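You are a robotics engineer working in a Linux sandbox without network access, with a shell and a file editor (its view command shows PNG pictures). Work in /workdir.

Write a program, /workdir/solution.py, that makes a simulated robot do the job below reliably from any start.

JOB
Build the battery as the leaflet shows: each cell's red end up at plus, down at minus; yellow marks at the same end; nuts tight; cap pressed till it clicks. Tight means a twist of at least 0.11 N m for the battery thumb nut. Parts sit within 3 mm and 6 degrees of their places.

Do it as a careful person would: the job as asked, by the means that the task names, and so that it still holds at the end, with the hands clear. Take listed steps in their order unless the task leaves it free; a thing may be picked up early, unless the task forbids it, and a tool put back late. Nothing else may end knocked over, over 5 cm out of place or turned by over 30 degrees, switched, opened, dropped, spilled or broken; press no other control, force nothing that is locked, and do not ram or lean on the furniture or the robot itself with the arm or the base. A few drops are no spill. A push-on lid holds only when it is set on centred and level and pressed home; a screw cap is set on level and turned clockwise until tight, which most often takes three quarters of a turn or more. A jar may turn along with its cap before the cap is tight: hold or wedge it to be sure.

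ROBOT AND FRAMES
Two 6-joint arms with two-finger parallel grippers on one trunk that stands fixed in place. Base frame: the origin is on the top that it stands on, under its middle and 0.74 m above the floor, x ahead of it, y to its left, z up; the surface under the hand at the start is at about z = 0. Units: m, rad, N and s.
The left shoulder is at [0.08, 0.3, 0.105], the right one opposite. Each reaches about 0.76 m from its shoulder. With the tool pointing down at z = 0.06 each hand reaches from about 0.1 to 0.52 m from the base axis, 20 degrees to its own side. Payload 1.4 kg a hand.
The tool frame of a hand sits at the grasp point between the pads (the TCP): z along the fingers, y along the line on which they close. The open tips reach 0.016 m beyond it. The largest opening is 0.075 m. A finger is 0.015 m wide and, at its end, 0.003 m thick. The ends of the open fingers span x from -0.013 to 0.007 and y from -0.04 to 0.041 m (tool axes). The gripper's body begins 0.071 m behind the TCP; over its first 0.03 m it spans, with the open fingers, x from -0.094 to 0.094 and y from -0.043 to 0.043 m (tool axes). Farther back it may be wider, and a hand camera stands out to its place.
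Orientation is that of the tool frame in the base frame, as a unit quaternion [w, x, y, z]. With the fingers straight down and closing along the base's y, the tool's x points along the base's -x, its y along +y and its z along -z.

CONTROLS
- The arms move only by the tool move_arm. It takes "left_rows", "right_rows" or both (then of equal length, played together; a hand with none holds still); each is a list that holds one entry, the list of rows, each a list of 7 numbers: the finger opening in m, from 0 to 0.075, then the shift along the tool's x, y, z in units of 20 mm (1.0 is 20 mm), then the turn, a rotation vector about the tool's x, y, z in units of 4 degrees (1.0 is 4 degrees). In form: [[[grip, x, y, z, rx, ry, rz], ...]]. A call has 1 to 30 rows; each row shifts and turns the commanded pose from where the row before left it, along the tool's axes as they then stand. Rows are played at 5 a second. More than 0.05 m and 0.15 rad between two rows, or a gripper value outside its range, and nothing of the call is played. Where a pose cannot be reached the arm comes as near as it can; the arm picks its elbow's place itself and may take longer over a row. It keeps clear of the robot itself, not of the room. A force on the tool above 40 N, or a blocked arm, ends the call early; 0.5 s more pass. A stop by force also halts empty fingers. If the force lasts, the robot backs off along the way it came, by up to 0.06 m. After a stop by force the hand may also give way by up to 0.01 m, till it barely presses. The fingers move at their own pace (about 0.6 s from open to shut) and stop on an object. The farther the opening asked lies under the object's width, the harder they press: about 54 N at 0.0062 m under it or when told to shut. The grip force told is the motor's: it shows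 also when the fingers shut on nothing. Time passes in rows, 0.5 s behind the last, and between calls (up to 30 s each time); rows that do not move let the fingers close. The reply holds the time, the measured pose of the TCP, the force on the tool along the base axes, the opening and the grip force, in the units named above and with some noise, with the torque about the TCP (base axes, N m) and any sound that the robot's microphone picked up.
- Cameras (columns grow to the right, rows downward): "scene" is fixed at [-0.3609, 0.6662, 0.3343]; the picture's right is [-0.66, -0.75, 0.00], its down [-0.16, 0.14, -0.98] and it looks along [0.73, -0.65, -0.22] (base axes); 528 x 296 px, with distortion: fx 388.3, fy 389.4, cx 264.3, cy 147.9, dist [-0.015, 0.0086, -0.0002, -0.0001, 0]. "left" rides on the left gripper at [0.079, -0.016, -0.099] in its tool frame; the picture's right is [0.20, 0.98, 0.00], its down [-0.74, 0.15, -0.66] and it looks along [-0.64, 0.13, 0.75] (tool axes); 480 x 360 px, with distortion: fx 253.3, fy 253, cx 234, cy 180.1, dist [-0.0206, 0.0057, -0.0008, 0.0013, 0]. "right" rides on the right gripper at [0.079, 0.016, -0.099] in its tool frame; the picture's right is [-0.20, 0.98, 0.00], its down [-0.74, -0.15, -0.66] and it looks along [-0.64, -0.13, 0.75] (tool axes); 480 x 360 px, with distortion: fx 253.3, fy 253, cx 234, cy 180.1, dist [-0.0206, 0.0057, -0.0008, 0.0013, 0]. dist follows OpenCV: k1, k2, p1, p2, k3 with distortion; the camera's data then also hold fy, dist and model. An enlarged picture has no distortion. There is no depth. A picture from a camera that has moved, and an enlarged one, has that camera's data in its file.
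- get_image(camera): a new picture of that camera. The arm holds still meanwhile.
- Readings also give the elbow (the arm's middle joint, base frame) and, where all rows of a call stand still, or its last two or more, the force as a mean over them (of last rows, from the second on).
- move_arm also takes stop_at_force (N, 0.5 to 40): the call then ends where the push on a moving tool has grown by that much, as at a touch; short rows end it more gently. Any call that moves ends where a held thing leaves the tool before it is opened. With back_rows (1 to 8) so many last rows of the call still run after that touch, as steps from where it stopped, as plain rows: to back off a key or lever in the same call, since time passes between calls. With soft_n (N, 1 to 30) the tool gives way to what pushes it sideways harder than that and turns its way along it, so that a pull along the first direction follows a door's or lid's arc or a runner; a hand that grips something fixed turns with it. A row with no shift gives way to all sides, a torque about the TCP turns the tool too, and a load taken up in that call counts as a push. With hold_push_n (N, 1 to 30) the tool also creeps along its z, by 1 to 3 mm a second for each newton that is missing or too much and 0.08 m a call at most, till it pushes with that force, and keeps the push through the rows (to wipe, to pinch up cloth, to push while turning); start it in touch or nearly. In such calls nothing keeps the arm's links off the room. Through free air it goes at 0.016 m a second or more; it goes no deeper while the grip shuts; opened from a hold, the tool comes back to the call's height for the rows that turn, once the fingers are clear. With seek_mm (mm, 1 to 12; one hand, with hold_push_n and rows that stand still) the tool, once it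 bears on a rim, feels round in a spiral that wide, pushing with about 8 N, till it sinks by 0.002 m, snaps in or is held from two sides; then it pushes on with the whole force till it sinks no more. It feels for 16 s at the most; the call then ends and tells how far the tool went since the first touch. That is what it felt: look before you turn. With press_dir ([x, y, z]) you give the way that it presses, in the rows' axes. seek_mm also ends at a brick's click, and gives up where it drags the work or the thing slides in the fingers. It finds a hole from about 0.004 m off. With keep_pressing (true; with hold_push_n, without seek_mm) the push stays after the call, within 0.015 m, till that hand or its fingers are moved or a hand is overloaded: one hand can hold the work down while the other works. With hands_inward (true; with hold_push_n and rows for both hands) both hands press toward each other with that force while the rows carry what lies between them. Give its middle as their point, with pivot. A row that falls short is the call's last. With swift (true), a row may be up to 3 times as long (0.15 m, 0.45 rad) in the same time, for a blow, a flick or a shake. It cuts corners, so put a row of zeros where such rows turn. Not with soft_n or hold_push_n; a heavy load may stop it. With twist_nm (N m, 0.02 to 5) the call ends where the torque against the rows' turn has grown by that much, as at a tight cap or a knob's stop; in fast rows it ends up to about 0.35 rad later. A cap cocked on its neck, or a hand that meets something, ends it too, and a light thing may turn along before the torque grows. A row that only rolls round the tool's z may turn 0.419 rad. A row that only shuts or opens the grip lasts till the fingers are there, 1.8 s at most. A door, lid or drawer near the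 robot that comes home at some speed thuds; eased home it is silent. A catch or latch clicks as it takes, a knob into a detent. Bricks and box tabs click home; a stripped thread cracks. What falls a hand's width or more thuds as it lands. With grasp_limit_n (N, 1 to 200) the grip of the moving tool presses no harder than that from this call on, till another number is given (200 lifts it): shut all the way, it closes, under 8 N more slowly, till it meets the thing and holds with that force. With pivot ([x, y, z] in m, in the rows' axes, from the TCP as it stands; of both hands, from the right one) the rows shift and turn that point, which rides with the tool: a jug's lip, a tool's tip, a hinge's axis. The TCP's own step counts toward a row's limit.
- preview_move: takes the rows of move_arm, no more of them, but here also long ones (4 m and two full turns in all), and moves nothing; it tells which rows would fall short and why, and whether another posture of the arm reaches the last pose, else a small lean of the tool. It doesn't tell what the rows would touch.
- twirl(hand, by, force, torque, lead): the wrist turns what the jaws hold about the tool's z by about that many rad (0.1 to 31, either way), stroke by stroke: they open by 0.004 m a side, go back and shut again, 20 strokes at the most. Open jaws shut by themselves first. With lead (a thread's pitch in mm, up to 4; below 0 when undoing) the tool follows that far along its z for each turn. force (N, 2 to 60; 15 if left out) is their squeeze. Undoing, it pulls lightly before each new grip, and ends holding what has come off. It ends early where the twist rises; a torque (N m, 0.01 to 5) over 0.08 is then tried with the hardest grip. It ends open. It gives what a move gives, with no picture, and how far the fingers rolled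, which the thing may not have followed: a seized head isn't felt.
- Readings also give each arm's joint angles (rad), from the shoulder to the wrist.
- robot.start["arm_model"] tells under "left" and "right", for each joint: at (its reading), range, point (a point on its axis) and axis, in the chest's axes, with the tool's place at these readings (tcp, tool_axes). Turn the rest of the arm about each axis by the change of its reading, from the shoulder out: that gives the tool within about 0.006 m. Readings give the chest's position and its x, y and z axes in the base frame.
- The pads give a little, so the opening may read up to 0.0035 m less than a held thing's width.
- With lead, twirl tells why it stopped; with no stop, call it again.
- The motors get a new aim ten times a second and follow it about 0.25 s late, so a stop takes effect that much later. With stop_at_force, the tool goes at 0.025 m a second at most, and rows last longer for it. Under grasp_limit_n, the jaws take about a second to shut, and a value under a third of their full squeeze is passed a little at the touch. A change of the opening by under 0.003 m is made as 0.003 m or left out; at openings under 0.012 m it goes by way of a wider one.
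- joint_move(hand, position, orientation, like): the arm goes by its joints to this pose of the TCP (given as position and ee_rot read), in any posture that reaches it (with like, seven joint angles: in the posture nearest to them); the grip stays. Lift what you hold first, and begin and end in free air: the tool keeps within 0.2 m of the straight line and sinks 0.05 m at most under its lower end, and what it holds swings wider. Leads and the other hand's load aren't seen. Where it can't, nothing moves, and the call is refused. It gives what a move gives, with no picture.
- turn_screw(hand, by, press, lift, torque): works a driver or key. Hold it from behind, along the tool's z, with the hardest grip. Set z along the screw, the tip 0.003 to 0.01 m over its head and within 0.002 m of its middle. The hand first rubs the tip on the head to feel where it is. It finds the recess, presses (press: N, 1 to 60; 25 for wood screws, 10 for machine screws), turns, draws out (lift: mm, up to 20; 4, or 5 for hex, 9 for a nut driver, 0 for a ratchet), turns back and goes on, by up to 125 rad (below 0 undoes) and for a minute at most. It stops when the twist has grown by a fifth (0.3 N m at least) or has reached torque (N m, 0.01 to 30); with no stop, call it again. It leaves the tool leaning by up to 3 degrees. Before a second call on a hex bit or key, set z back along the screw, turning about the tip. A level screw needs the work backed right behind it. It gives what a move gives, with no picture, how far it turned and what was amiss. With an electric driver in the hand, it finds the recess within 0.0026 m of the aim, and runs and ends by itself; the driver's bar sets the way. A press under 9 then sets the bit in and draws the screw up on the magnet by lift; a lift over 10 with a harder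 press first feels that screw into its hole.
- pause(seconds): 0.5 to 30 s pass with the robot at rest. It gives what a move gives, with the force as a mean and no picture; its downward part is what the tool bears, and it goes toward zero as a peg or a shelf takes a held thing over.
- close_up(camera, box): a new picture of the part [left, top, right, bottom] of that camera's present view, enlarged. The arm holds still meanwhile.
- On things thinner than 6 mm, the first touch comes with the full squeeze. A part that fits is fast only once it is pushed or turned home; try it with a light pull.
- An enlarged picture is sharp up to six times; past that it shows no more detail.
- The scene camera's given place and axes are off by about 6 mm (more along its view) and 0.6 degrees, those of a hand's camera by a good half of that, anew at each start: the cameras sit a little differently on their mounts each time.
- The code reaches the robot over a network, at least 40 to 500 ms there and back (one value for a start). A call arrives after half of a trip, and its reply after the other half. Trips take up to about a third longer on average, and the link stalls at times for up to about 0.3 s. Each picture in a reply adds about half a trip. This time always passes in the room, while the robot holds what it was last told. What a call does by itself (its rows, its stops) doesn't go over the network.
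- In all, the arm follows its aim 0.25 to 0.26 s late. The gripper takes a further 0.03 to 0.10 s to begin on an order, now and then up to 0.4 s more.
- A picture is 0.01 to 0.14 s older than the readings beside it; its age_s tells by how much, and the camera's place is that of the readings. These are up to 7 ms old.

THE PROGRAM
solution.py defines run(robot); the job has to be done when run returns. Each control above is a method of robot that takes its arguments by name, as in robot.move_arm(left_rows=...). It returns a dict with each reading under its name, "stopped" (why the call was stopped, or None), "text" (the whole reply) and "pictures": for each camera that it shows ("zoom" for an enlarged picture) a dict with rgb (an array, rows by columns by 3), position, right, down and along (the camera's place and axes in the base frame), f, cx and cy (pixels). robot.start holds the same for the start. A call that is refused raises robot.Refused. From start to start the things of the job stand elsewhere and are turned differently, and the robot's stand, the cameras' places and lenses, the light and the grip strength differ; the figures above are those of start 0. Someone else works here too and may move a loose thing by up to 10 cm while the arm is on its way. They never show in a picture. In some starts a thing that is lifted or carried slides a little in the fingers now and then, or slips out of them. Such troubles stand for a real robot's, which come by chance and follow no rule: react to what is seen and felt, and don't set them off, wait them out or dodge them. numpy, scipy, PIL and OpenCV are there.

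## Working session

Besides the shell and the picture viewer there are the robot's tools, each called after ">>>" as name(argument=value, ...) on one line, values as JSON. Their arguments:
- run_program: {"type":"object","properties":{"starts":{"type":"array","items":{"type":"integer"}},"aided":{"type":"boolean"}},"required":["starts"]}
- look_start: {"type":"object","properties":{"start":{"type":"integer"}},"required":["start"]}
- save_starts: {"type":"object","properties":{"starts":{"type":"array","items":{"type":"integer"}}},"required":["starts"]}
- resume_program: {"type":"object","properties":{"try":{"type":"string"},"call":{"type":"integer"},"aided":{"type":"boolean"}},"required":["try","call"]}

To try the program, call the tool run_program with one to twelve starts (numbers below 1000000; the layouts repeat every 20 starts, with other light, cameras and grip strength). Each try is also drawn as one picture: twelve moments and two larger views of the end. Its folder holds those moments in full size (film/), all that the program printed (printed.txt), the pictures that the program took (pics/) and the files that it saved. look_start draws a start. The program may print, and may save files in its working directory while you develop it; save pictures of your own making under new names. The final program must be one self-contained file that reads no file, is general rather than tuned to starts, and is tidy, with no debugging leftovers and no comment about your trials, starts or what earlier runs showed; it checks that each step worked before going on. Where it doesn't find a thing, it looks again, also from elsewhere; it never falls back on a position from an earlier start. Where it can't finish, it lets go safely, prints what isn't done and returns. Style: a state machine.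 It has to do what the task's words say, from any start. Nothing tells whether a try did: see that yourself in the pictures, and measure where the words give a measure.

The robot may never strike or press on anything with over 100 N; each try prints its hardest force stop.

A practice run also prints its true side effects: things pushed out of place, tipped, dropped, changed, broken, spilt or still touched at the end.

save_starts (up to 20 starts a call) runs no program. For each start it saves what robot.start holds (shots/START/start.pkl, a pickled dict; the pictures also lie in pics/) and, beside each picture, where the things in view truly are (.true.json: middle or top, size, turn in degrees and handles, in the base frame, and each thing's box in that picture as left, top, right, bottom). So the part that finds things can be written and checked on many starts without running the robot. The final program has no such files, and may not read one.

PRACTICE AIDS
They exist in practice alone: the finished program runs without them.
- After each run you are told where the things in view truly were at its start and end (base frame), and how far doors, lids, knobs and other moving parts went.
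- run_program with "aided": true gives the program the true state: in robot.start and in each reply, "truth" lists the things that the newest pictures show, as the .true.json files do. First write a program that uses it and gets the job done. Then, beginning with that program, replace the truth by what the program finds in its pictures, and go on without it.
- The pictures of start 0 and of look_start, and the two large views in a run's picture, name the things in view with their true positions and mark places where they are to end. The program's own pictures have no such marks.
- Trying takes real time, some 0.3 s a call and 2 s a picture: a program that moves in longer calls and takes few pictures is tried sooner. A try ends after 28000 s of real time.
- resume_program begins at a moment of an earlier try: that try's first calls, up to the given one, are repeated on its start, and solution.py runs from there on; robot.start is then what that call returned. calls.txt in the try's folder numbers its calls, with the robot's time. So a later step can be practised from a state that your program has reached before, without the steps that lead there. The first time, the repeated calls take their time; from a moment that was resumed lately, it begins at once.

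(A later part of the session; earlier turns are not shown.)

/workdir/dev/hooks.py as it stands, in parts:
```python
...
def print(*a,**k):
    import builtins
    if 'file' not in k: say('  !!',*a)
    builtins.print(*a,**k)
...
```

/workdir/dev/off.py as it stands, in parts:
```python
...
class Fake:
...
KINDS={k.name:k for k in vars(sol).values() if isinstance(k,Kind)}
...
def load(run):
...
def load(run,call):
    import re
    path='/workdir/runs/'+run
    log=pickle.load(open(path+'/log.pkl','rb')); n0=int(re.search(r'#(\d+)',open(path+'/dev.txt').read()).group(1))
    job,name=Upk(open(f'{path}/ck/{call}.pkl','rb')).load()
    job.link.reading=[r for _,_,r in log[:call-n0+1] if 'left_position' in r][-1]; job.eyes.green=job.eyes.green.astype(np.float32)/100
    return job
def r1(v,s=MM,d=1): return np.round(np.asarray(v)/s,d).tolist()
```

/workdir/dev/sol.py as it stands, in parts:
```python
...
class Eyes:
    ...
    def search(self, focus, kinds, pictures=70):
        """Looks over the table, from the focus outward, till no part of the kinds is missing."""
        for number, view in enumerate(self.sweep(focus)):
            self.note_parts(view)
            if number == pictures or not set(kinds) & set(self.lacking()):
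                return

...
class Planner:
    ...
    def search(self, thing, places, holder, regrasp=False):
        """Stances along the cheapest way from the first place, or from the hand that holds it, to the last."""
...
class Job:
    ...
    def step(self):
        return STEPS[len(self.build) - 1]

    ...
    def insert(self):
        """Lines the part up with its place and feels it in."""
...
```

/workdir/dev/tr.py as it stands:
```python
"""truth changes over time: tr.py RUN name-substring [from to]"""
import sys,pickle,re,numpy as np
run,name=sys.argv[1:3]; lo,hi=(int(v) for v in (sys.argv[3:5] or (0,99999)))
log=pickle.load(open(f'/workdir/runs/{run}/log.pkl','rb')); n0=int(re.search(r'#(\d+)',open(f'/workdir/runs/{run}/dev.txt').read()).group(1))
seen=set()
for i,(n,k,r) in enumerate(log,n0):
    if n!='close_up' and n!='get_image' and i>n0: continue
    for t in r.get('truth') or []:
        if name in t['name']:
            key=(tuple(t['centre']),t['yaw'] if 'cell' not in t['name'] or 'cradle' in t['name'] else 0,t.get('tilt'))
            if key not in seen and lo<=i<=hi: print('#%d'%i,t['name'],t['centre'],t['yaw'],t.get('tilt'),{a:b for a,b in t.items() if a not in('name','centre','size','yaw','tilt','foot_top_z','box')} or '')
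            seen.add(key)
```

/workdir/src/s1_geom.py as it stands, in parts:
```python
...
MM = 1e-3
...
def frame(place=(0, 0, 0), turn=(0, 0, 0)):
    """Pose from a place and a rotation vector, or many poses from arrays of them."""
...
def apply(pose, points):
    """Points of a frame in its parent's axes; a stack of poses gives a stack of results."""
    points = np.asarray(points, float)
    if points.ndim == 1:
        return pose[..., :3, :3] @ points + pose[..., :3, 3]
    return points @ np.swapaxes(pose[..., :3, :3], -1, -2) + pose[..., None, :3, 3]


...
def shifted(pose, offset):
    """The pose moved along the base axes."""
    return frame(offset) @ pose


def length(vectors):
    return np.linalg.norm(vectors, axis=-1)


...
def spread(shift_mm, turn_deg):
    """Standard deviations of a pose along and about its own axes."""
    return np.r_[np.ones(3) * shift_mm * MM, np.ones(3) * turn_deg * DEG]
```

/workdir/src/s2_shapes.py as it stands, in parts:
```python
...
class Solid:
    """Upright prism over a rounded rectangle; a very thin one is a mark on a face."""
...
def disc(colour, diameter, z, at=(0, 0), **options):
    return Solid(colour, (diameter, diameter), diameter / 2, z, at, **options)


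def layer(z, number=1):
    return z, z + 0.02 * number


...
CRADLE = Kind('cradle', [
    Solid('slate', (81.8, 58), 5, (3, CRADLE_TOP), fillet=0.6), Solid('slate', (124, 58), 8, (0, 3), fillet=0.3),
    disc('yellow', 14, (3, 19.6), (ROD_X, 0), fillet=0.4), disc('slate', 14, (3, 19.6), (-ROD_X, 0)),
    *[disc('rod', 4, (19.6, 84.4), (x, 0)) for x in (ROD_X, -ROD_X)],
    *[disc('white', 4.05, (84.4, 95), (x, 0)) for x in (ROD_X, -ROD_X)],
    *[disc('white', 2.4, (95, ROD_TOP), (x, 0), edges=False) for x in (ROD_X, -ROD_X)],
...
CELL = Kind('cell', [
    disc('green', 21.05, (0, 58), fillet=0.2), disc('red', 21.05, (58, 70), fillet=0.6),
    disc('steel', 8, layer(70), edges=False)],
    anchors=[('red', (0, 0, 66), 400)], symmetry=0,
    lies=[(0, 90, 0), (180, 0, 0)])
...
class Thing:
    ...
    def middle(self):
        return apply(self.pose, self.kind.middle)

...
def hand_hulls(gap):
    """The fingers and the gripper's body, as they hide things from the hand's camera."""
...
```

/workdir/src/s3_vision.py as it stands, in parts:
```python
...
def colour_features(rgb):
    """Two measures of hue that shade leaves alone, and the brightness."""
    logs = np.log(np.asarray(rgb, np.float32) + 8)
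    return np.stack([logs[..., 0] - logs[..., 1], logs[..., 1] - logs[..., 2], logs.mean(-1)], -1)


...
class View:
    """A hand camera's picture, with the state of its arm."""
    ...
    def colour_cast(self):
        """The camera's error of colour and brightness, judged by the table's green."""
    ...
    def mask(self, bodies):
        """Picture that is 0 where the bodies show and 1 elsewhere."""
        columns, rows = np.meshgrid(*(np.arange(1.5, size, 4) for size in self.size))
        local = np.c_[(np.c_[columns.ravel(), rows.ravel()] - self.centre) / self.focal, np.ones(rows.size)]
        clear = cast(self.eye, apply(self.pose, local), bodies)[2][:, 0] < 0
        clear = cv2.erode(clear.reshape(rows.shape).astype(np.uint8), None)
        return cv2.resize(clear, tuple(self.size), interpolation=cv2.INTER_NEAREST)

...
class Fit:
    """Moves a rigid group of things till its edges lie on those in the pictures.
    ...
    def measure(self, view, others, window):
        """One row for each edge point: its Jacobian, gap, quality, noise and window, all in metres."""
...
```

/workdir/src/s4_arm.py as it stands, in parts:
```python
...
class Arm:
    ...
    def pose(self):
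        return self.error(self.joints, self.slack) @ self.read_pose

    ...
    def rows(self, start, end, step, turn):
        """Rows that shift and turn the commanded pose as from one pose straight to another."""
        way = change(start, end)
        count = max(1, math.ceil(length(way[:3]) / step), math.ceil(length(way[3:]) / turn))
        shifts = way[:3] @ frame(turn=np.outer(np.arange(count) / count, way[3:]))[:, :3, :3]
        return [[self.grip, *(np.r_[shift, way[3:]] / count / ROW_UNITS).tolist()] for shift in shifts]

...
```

```bash
cd /workdir && cat > dev/sh.py <<'E'
"""sh.py RUN from to : compact log"""
import sys,re
run=sys.argv[1]; a=int(sys.argv[2]) if len(sys.argv)>2 else 0; b=int(sys.argv[3]) if len(sys.argv)>3 else 10**9
brief=len(sys.argv)>4
n=0; out=''
for l in open(f'/workdir/runs/{run}/dev.txt'):
    m=re.search(r'#(\d+)',l)
    if m: n=int(m.group(1))
    if not a<=n<=b: continue
    l=re.sub(r'np.float\d+\(([^)]*)\)',r'\1',l.rstrip()); l=re.sub(r' +',' ',l).replace(', ',',').replace('-0.0','0').replace('.0,',',').replace('.0]',']').replace(' refit','')
    if not l.startswith(' '):
        l=re.sub(r' t\d+ r\d+','',l) if not l.startswith(('choose','end')) else l
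        out+=('\n' if l.startswith(('choose','recover','Trace')) else ' |')+l
    elif brief and re.match(r' #\d+ \w+ [01]\.',l):
        if float(l.split()[2])<float(sys.argv[4]): out+=l
    else: out+=l[:400]
print(out)
E
python3 dev/sh.py 022_start0 130 1000 0.7 | cut -c1-1500
```

```text
choose_part #137 t207 r103 cell 1 |take #137 plan cell l0(36,24) l0(32,12) |carry #149 plan cell l1(32,12) |insert #150 sink left 0 F 0.5 |release #175 |check #177
choose_part #179 t248 r121 cell 2 |take #179 plan cell l60(27,33) l30(14,8) r45(14,8) r45(20,4) l0(20,4) l0(30,11) |carry #191 plan cell l30(14,8) r45(14,8) r45(20,4) l0(20,4) l0(30,11) sink left 2.1 F 2.1 |take #200 plan cell r45(14,8) r45(20,4) l0(20,4) l0(30,11) |carry #213 plan cell r45(20,4) l0(20,4) l0(30,11) sink left 0.2 F 1.5 |take #225 plan cell l0(21,4) l0(30,11) |carry #238 plan cell l1(30,11) |insert #239 sink left 0.1 F -0.8 |release #257 |check #259
choose_part #261 t358 r173 cell 3 |take #261 plan cell l60(31,37) l30(7,11) l30(7,11) l60(14,12) l0(14,12) l0(31,15) |carry #273 plan cell l32(26,64) l30(26,64) l60(26,21) l0(26,21) l0(31,15) sink left 3.8 F 1.4 |take #281 plan cell l30(26,64) l60(26,21) l0(26,21) l0(31,15) |carry #293 plan cell l59(26,21) l0(26,21) l0(31,15) sink left 2.7 F 1.6 |take #302 plan cell l0(27,21) l0(31,15) |carry #313 plan cell l0(31,15) |insert #314 sink left -0.6 F -0.1 |release #338 |check #340
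choose_part #342 t470 r234 cell 4 |take #342 plan cell l0(25,36) l0(29,14) |carry #354 plan cell l1(29,14) |insert #355 wiggle wiggle sink left 13.2 F 3.7 !! Setback: the cell 4 did not go in.
recover #376 |carry #378 plan cell l1(29,14) |insert #379 sink left 0.0 F 0.5 |release #396 |check #398
choose_part #400 t541 r274 cell 5 |take #400 plan cell l45(27,44) l45(16,7) r45(16,7) r45(24,9) l0(24,9) l0(33,10) |carry #411 plan cell l45(16,7) r45(16,7) r45(24,9) l0(24,9) l0(33,10) sink left 1.9 F 3.8 |take #422 plan cell l30(16,7) l60(24,9) l0(24,9) l0(33,10) |carry #434 plan cell l59(24,9) l0(24,9) l0(33,10) sink left 2.0 F 0.9 |take #443 plan cell l0(24,9) l0(33,10) |carry #453 plan cell l1(33,10) |insert #454 sink left 0.1 F 1.4 |release #478 |check #480
choose_part #482 t646 r329 cell 6 |take #482 plan cell l0(21,44) l0(31,9) |carry #493 plan cell l1(31,9) |insert #494 sink left 0.4 F 2.5 |release #515 |check #517
choose_part #519 t687 r350 top holder |take #519 plan top holder l0(27,-8) l0(31,12) |carry #529 plan top holder l1(31,12) |insert #530 wiggle wiggle sink left 1.3 F 2.4 |release #562 |check #564
choose_part #566 t746 r386 link bar 1 |take #566 plan link bar l3(18,-2) l0(32,14) |carry #577 plan link bar l0(32,14) |insert #578 wiggle sink left -2.1 F 3.0 |release #598 |check #602
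choose_part #604 t788 r411 link bar 2 |take #604 plan link bar l1(11,-12) l0(29,13) |carry #615 plan link bar l1(29,13) |insert #616 sink left 1.4 F 1.8 !! Setback: the link bar 2 did not go in.
recover #633 |carry #635 plan link bar l0(29,12) |insert #636 sink left 1.4 F 3.8 !! Setback: the link bar 2 did not go in.
recover #655 |carry #657 plan link bar l1(29,13) |insert #658 sink left 1.3 F 2.6 !! Setback: the link bar 2 did not go in.
recover #674 |carry #676 plan link bar l1(19,16) l0(19,16) l0(29,12) sink left -0.9 F 3.0 |take #689 plan link bar l0(19,16) l0(29,12) |carry #700 plan link bar l1(29,12) |insert #701 sink left 0.5 F 3.7 |release #715 |check #718
choose_part #720 t904 r476 terminal block |take #720 plan terminal block r15(32,-18) r15(22,6) l0(22,6) l0(32,10) |carry #732 plan terminal block r15(22,6) l0(22,6) l0(32,10) sink left 2.2 F 1.0 |take #742 plan terminal block l0(22,6) l0(32,10) |carry #754 plan terminal block l1(32,10) |insert #755 sink left -0.2 F 5.6 |release #769 |check #772
choose_part #774 t973 r510 cover |take #774 plan cover r0(36,-8) r0(16,6) l0(16,6) l0(31,12) |carry #787 plan cover r0(16,6) l0(16,6) l0(31,12) sink left 0.5 F 1.6 |take #798 plan cover l0(16,6) l0(31,12) |carry #810 plan cover l1(31,12) |insert #811 #814 cradle 0.68 n234 [0.3,0.2,0] [0.3,-0.6,-0.4] wide wiggle wiggle sink left 1.6 F 3.1 |release #835 |check #838
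choose_part #840 t1062 r552 thumb nut 1 |take #840 plan thumb nut r0(37,-23) r0(24,8) l0(24,8) l1(33,7) |carry #853 plan thumb nut r0(24,8) l0(24,8) l1(33,7) #857 nut 0.42 n45 [0.2,0.1,-0.2] [0.3,0.5,0] wide sink left 0.4 F 1.8 |take #867 plan thumb nut l0(24,8) l1(33,7) #880 nut 0.57 n44 [-0.5,0.5,-1.4] [0.7,-0.6,0] wide |carry #880 plan thumb nut l1(33,7) |insert #881 #883 nut 0.49 n44 [0.4,0.1,-0.5] [0.9,-0.9,0] wide #891 nut 0.45 n45 [1.1,-0.2,-1.4] [0.8,0.9,0] wide |start_thread #896 sink left -0.8 F 2.9 #902 cradle 0.00 n187 [2.4,-9.2,-0.3] [0.5,-0.4,4.8] wide !! Setback: the cradle is no longer where it was.
recover #902 !! Setback: the left arm cannot reach far enough.
recover #902 !! Setback: the left arm cannot reach far enough.
recover #902 !! Setback: the left arm cannot reach far enough.
recover #902 !! Setback: the left arm cannot reach far enough.
recover #902 !! Setback: the left arm cannot reach far enough.
recover #902 !! Setback: the left arm cannot reach far enough.
recover #902 !! Setback: the left arm cannot reach far enough.
recover #902 !! Setback: the left arm cannot reach far enough.
recover #902 !! Setback: the left arm cannot reach far enough.
recover #902 !! Setback: the left arm cannot reach far enough.
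recover #902 !! Setback: the left arm cannot reach far enough.
recover #902 !! Setback: the left arm cannot reach far enough.
recover #902 !! Setback: the left arm cannot reach far enough. |give_up #902 #906 move_arm {} {'stopped': 'stopped in row 5 (left hand): the force on the tool passed its limit at 44 N (the readings are from after the stop); the commanded pose is now the measured one','stops so far': '1,the hardest at 44 N','stopped in row 5 (left hand)': 'the force on the tool passed its limit at 44 N (the readings are from after the !! Setback: the left arm was stopped in row 5 (left hand): the force on the tool passed its limit at 44 N (the readings are from after the stop); the commanded pose is now the measured one. !! Not done: thumb nut 1,thumb nut 2,dust cap,tightening thumb nut 1,tightening thumb nut 2 |end #906 r609
```

View /workdir/runs/022_start0/film.png

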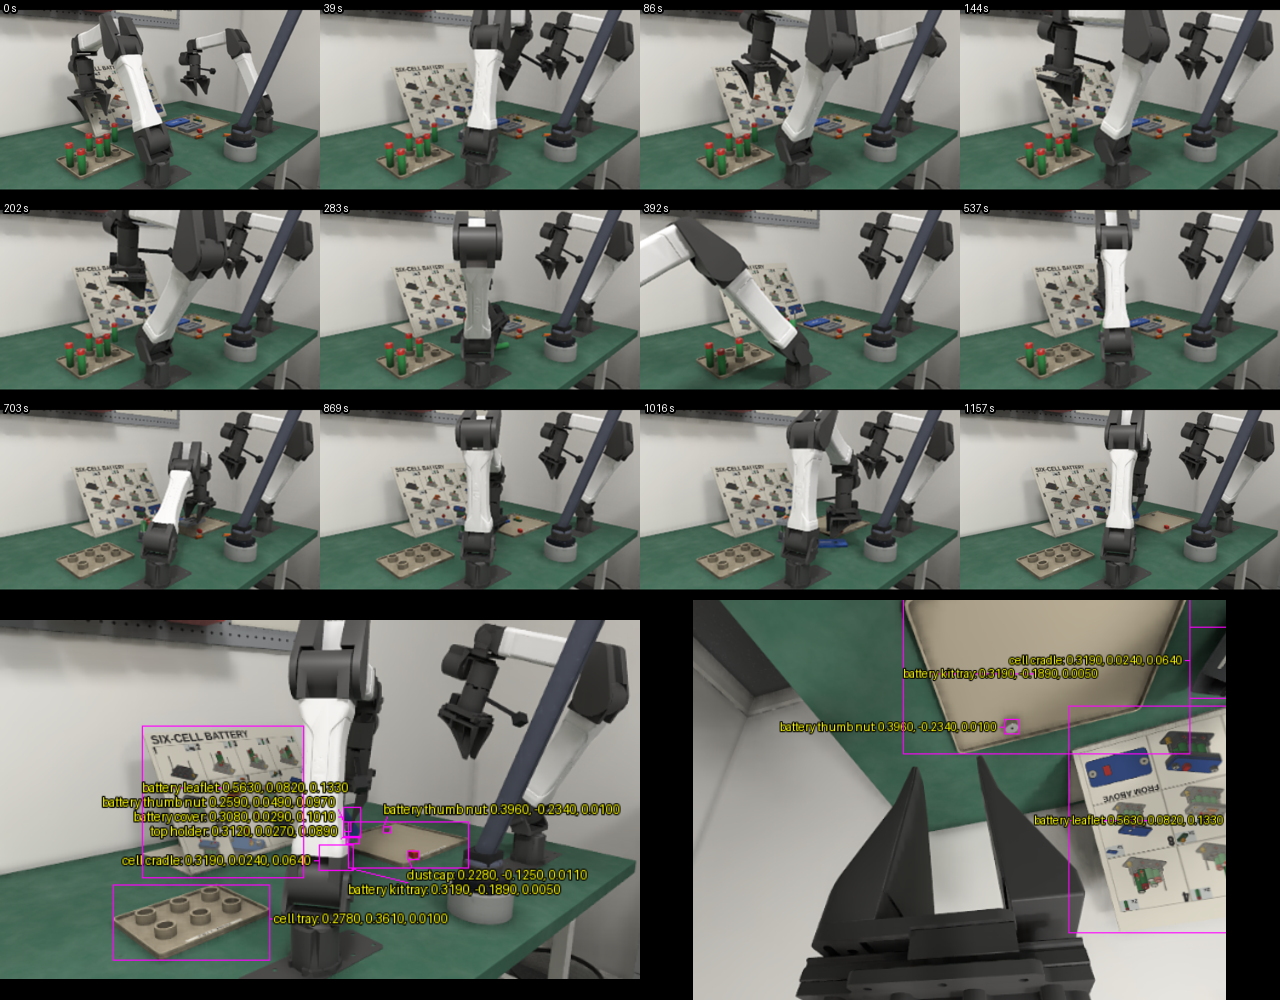

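```bash
cd /workdir && cat > dev/bias.py <<'E'
"""bias.py RUN... : estimated minus true place of the held part relative to the cradle, in tool axes (x,y) and z"""
import sys; sys.path.insert(0,'/workdir/dev')
from off import *
import re
TN={'cell':'round cell','top holder':'top holder','link bar':'link bar','terminal block':'terminal block','cover':'battery cover','thumb nut':'battery thumb nut','dust cap':'dust cap','cradle':'cell cradle'}
for run in sys.argv[1:]:
    path='/workdir/runs/'+run
    log=pickle.load(open(path+'/log.pkl','rb')); n0=int(re.search(r'#(\d+)',open(path+'/dev.txt').read()).group(1)); V=pickle.load(open(path+'/views.pkl','rb'))
    res={}
    for a,b in zip(V,V[1:]):
        if b[1]=='cradle' and a[1]!='cradle' and b[0]==a[0]+1 and a[4]<.07:
            T=log[b[0]-n0][2]['truth']+log[a[0]-n0][2]['truth']
            P=[p for n,p,m in b[5] if n==a[1] and not m]; C=[p for n,p,m in b[5] if n=='cradle'][0]
            if not P: continue
            P=min(P,key=lambda p:length(p[:3,3]-b[2][:3,3])); pm=apply(P,KINDS[a[1]].middle); cm=apply(C,CRADLE.middle)
            tp=[np.array(t['centre']) for t in T if t['name']==TN[a[1]]]; tc=[np.array(t['centre']) for t in T if t['name']=='cell cradle']
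            if not tp or not tc: continue
            tp=min(tp,key=lambda p:length(p-pm))
            e=(pm-cm)-(tp-tc[0]); e=np.r_[e@b[2][:3,:2],e[2]]
            res.setdefault(a[1],[]).append(np.r_[e,pm[2]-tp[2],cm[2]-tc[0][2]])
    for k,v in res.items(): print(run,k,len(v),'mean',r1(np.mean(v,0)),'sd',r1(np.std(v,0)))
E
python3 dev/bias.py 022_start0 022_start3; python3 - <<'E'
import pickle,numpy as np
log=pickle.load(open('/workdir/runs/022_start0/log.pkl','rb'))
for i in range(892,903):
    n,k,r=log[i]; print(i,n,len(k.get('left_rows',[[]])[0]),r.get('left_position'),r.get('left_joint angles'),r.get('left_contact_force'),[l for l in r['text'].split('\n') if 'reach' in l],[(t['centre'],t['yaw']) for t in r.get('truth',[]) if t['name'][-3:] in('dle','nut') and t['centre'][2]>.03] if n=='close_up' else '')
E
```

```text
022_start0 cell 14 mean [-0.6, 0.1, -0.2, -0.2, 0.0] sd [0.9, 0.8, 0.7, 0.7, 0.2]
022_start0 top holder 1 mean [-0.6, -1.3, 1.3, 0.2, -1.1] sd [0.0, 0.0, 0.0, 0.0, 0.0]
022_start0 link bar 10 mean [-1.4, -0.2, -0.9, -0.9, -0.1] sd [0.7, 0.6, 0.6, 0.6, 0.2]
022_start0 terminal block 2 mean [-0.1, 0.2, -0.4, -0.9, -0.5] sd [0.2, 0.2, 0.3, 0.2, 0.0]
022_start0 cover 1 mean [-0.8, -0.6, 0.2, 0.3, 0.1] sd [0.0, 0.0, 0.0, 0.0, 0.0]
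022_start0 thumb nut 2 mean [-2.3, 0.8, -1.1, 0.2, 1.3] sd [0.2, 0.1, 0.2, 0.2, 0.0]
022_start3 cell 12 mean [0.1, 0.1, -0.2, -0.2, -0.0] sd [0.6, 0.3, 0.7, 0.7, 0.3]
022_start3 top holder 2 mean [0.5, -1.3, 1.4, 0.3, -1.1] sd [0.6, 0.1, 0.1, 0.1, 0.2]
022_start3 link bar 2 mean [-2.3, 0.1, -1.7, -1.9, -0.2] sd [0.2, 0.1, 0.3, 0.5, 0.2]
892 close_up 0 None None None [] [([0.316, 0.117, 0.048], -64.0), ([0.342, 0.073, 0.107], 70.0)]
893 move_arm 1 [0.339, 0.0655, 0.1232] [0.827, 0.253, 0.0, 1.552, 1.29, 1.595, -1.847] [1.0, -0.5, 1.4] [] 
894 move_arm 1 [0.3386, 0.065, 0.1223] [0.826, 0.253, 0.0, 1.555, 1.286, 1.588, -1.847] [1.4, 0.1, 0.1] [] 
895 move_arm 1 [0.3388, 0.0656, 0.1212] [0.824, 0.253, 0.0, 1.56, 1.281, 1.59, -1.847] [0.7, -1.5, 0.5] [] 
896 move_arm 1 [0.3381, 0.0659, 0.1179] [0.822, 0.25, 0.0, 1.578, 1.267, 1.585, -1.847] [1.4, -0.9, 0.2] [] 
897 move_arm 1 [0.3385, 0.0656, 0.1171] [0.822, 0.246, 0.0, 1.585, 1.257, 1.583, -1.847] [1.3, -3.0, 3.0] [] 
898 move_arm 1 [0.3382, 0.0653, 0.1171] [0.824, 0.246, 0.0, 1.585, 1.257, 1.583, -1.847] [1.5, -3.4, 2.9] [] 
899 move_arm 30 [0.3427, 0.0512, 0.1165] [0.597, 0.264, 0.0, 1.573, 1.243, 1.529, 1.986] [6.0, -5.1, 2.4] [] 
900 move_arm 14 [0.3403, 0.0602, 0.1145] [0.698, 0.609, 0.0, 1.075, 1.496, 1.604, 0.208] [8.5, -4.9, 4.1] [] 
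901 move_arm 1 [0.3401, 0.0603, 0.1143] [0.698, 0.611, 0.0, 1.075, 1.496, 1.602, 0.206] [2.7, -1.9, 2.3] [] 
902 close_up 0 None None None [] [([0.382, 0.035, 0.048], 141.0), ([0.342, 0.067, 0.101], -164.0)]
```

```bash
cd /workdir && cat >> dev/off.py <<'E'
TRUE={'cell':'round cell','top holder':'top holder','link bar':'link bar','terminal block':'terminal block','cover':'battery cover','thumb nut':'battery thumb nut','dust cap':'dust cap','cradle':'cell cradle'}
def saved_views(run):
    """(call, view, moved things, others, truth, gap)"""
    import re
    path='/workdir/runs/'+run
    log=pickle.load(open(path+'/log.pkl','rb')); n0=int(re.search(r'#(\d+)',open(path+'/dev.txt').read()).group(1)); V=pickle.load(open(path+'/views.pkl','rb'))
    tints={}
    for w in V:
        n,k,r=log[w[0]-n0]; p=r['pictures']['zoom']
        v=View.__new__(View); v.tool,v.pose=w[2:4]; v.eye=v.pose[:3,3]; v.hand=hand_hulls(w[4]); v.focal,v.centre=p['f'],np.array([p['cx'],p['cy']]); v.size=np.array(p['rgb'].shape[1::-1])
        v.arm=tints.setdefault(k['camera'],Fake(None)); v.arm.__dict__.setdefault('tint',np.zeros(3,np.float32))
        v.raw=p['rgb']; v.rgb=cv2.GaussianBlur(p['rgb'].astype(np.float32),(0,0),.7); v.features=colour_features(v.rgb); v.features-=v.colour_cast(); v.maps={}; v.free=v.mask([(v.tool,v.hand)])
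        yield w[0],v,[Thing(KINDS[a],b) for a,b,m in w[5] if m],[Thing(KINDS[a],b) for a,b,m in w[5] if not m],r.get('truth'),w[4]
E
cat > dev/scale.py <<'E'
import sys; sys.path.insert(0,'/workdir/dev')
from off import *
res={}
for run in sys.argv[1:]:
  for n,v,ts,os_,T,gap in saved_views(run):
    t=ts[0]; tp=[np.array(x['centre']) for x in T if x['name']==TRUE[t.kind.name]]
    if not tp: continue
    tp=min(tp,key=lambda p:length(p-t.middle))
    if length(tp-t.middle)>.012: continue
    f=Fit(ts,[v],os_,frame(t.middle),spread(15,1.0),(1.2,.8,.6))
    if f.support<.4: continue
    m=f.moved[0].middle; held=length(m-apply(v.tool,(0,0,.012)))<.02 or (t.kind is CELL and gap<.022)
    key=t.kind.name+(' %d'%(0 if len(ts)<2 else 1 if len(ts)<7 else len(ts) if len(ts)<9 else 9 if len(ts)<12 else 12) if t.kind is CRADLE else ' held' if held else ' built' if m[2]>.06 else ' loose')
    res.setdefault(key,[]).append(((m[2]-tp[2])/(m[2]-v.eye[2])*100,(m[2]-tp[2])/MM,f.step[6]/MM,f.support,np.sqrt(f.covariance[2,2])/MM))
for k,x in sorted(res.items()): print('%-22s n%3d'%(k,len(x)),'too far % / dz / edge / support / sigma z',np.mean(x,0).round(2),'sd dz',np.std(x,0)[1].round(2))
E
python3 dev/scale.py 022_start0 022_start3; python3 - <<'E'
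import json,glob
seen={}
for f in glob.glob('/workdir/shots/*/**/*.true.json',recursive=True):
    d=json.load(open(f))
    for t in (d if isinstance(d,list) else d.get('things',d.get('truth'))):
        if abs(t['yaw'])%90==0 and not t.get('tilt'): seen.setdefault(t['name'],t.get('size'))
print(seen)
E
```

```text
cell held              n 62 too far % / dz / edge / support / sigma z [-1.48  0.48  0.08  0.96  0.81] sd dz 1.44
cell loose             n 37 too far % / dz / edge / support / sigma z [-0.88  0.98  0.02  0.97  0.98] sd dz 0.64
cover held             n  6 too far % / dz / edge / support / sigma z [-0.08  0.09 -0.01  0.86  0.21] sd dz 0.57
cover loose            n  2 too far % / dz / edge / support / sigma z [ 0.03 -0.06 -0.04  0.88  0.26] sd dz 0.44
cradle 0               n  4 too far % / dz / edge / support / sigma z [-0.02  0.03 -0.02  0.89  0.29] sd dz 0.06
cradle 1               n 32 too far % / dz / edge / support / sigma z [-0.02  0.02  0.    0.85  0.32] sd dz 0.26
cradle 12              n  3 too far % / dz / edge / support / sigma z [-0.76  1.27 -0.03  0.8   0.28] sd dz 0.23
cradle 7               n  5 too far % / dz / edge / support / sigma z [ 0.54 -0.94  0.04  0.83  0.39] sd dz 0.52
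cradle 8               n  6 too far % / dz / edge / support / sigma z [ 0.05 -0.08 -0.02  0.93  0.2 ] sd dz 0.27
cradle 9               n 15 too far % / dz / edge / support / sigma z [ 0.07 -0.11 -0.02  0.77  0.29] sd dz 0.24
link bar built         n  3 too far % / dz / edge / support / sigma z [ 0.5  -0.62 -0.    0.98  1.12] sd dz 2.41
link bar held          n 19 too far % / dz / edge / support / sigma z [ 1.62 -1.83  0.03  0.94  0.82] sd dz 1.39
link bar loose         n  5 too far % / dz / edge / support / sigma z [ 1.39 -2.03  0.08  0.93  0.87] sd dz 2.09
terminal block built   n  1 too far % / dz / edge / support / sigma z [ 1.99 -2.65  0.08  1.    1.14] sd dz 0.0
terminal block held    n  5 too far % / dz / edge / support / sigma z [ 0.58 -0.63 -0.15  0.96  0.47] sd dz 0.43
terminal block loose   n  2 too far % / dz / edge / support / sigma z [ 1.02 -1.44 -0.07  0.92  0.75] sd dz 0.81
thumb nut held         n  5 too far % / dz / edge / support / sigma z [-0.48  0.53  0.05  0.56  1.56] sd dz 0.16
thumb nut loose        n  2 too far % / dz / edge / support / sigma z [-0.14  0.2   0.07  0.89  1.17] sd dz 0.29
top holder built       n  1 too far % / dz / edge / support / sigma z [-0.3   0.39 -0.04  0.94  0.2 ] sd dz 0.0
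top holder held        n  9 too far % / dz / edge / support / sigma z [ 0.15 -0.16 -0.03  0.96  0.19] sd dz 0.76
top holder loose       n  2 too far % / dz / edge / support / sigma z [ 0.81 -1.16 -0.04  0.94  0.27] sd dz 1.62
{'round cell': [0.021, 0.021, 0.07], 'cell tray': [0.19, 0.15, 0.02], 'link bar': [0.038, 0.011, 0.01], 'top holder': [0.124, 0.058, 0.014], 'terminal block': [0.016, 0.042, 0.022], 'battery cover': [0.124, 0.058, 0.01], 'battery leaflet': [0.42, 0.193, 0.265], 'battery thumb nut': [0.017, 0.017, 0.012], 'battery kit tray': [0.26, 0.22, 0.01], 'dust cap': [0.014, 0.022, 0.013]}
```

```bash
cd /workdir && cat > dev/dims.py <<'E'
import sys; sys.path.insert(0,'/workdir/dev')
from off import *
class K:
    def __init__(s,solids,like): s.solids=solids; s.middle=like.middle; s.name=like.name
MODELS={
 'link bar':(lambda p:[Solid('orange',(p[0],p[1]),p[2],(p[8],p[3]),fillet=p[4]),Solid('copper',(p[5],p[6]),0.5,(0,p[7]),fillet=0.4)],[26,11,1,10,1,38,11,2,2]),
 'terminal block':(lambda p:[Solid('yellow',(p[0],p[1]),p[2],(p[3],22),fillet=p[4]),Solid('board',(p[5],p[6]),p[7],(0,p[3]),fillet=p[8]),*[disc('steel',5.4,layer(p[3]),(0,y),edges=False) for y in (15,-15)]],[8,16,1.2,10,.6,16,42,.8,.6]),
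 'cell':(lambda p:[disc('green',p[0],(0,p[1]),fillet=p[2]),disc('red',p[3],(p[1],70),fillet=p[4]),disc('steel',8,layer(70),edges=False)],[21.05,58,.2,21.05,.6]),
 'dust cap':(lambda p:[Solid('red',(p[0],p[1]),p[2],(0,p[3]),fillet=p[4])],[14,22,2,13,1]),
}
name=sys.argv[1]; data=[]
for run in sys.argv[2:]:
  for n,v,ts,os_,T,gap in saved_views(run):
    t=ts[0]
    if t.kind.name!=name: continue
    tp=[np.array(x['centre']) for x in T if x['name']==TRUE[name]]
    if not tp: continue
    tp=min(tp,key=lambda p:length(p-t.middle))
    if length(tp-t.middle)>.012: continue
    ray=t.middle-v.eye; pose=shifted(t.pose,ray*(tp[2]-t.middle[2])/ray[2]); os_=[o for o in os_ if length(o.middle-t.middle)<.09]
    data.append((v,pose,os_))
data=data[::max(1,len(data)//24)]
make,p=MODELS[name]; p=np.array(p,float)
def score(p):
    k=K(make(p),KINDS[name]); s=[];e=[]
    for v,pose,os_ in data:
        t=Thing(k,pose); f=Fit([t],[v],os_,frame(t.middle),spread((3,3,.4),1.5),(1,.6))
        f.step[6]=0; rows=f.measure(v,os_,.6*MM); s.append(np.mean(np.exp(-(rows[:,7]/(.12*MM))**2/2)*(rows[:,8]>.2))-0.01*(f.step[2]/(.4*MM))**2); e.append(f.step[2]/MM)
    return np.mean(s),np.mean(e)
best,e=score(p); print(len(data),round(best,3),round(e,2))
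for step in (.3,.15,.08):
    for i in range(len(p)):
        for d in (step,-step):
            n=0
            while p[i]+d>=0:
                q=p.copy(); q[i]+=d; s,e2=score(q)
                if s<best+.002: break
                p,best,e=q,s,e2; n+=1
            if n: break
print(name,p.round(2),round(best,3),round(e,2))
E
export OMP_NUM_THREADS=1; (python3 dev/dims.py 'link bar' 022_start0 022_start3 & python3 dev/dims.py 'terminal block' 022_start0; python3 dev/dims.py cell 022_start0 022_start3; wait); python3 dev/tr.py 022_start0 cover 800 905 | tail -3;  python3 dev/tr.py 022_start0 link 590 905 | tail -12; python3 dev/tr.py 022_start0 holder 550 905 | tail -4
```

```text
8 0.41 -0.22
terminal block [ 8.15 15.4   1.5   9.4   0.9  15.4  41.77  0.5   0.6 ] 0.752 0.14
27 0.725 -0.17
link bar [26.   11.    1.   10.    1.   37.7  10.85  2.45  2.  ] 0.765 -0.08
25 0.551 0.16
cell [21.35 58.    0.5  21.2   0.75] 0.715 0.11
#839 battery cover [0.316, 0.117, 0.087] -64.0 1 
#902 battery cover [0.382, 0.034, 0.088] 141.0 2 
#905 battery cover [0.321, 0.027, 0.098] 163.0 15 
#668 link bar [0.299, 0.124, 0.091] -63.0 1 
#679 link bar [0.199, 0.155, 0.037] -80.0 1 
#692 link bar [0.199, 0.157, 0.005] -82.0 0 
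#700 link bar [0.198, 0.159, 0.032] -82.0 0 
#703 link bar [0.296, 0.124, 0.101] -64.0 1 
#710 link bar [0.299, 0.125, 0.092] -63.0 1 
#719 link bar [0.299, 0.125, 0.084] -66.0 7 
#773 link bar [0.298, 0.125, 0.084] -66.0 7 
#902 link bar [0.401, 0.035, 0.084] 139.0 7 
#902 link bar [0.384, 0.017, 0.082] 141.0 1 
#905 link bar [0.339, 0.035, 0.098] 161.0 21 
#905 link bar [0.33, 0.011, 0.095] 163.0 14 
#603 top holder [0.317, 0.117, 0.074] -63.0 0 
#660 top holder [0.316, 0.117, 0.074] -64.0 0 
#902 top holder [0.383, 0.034, 0.074] 141.0 1 
#905 top holder [0.324, 0.026, 0.085] 163.0 14 
```

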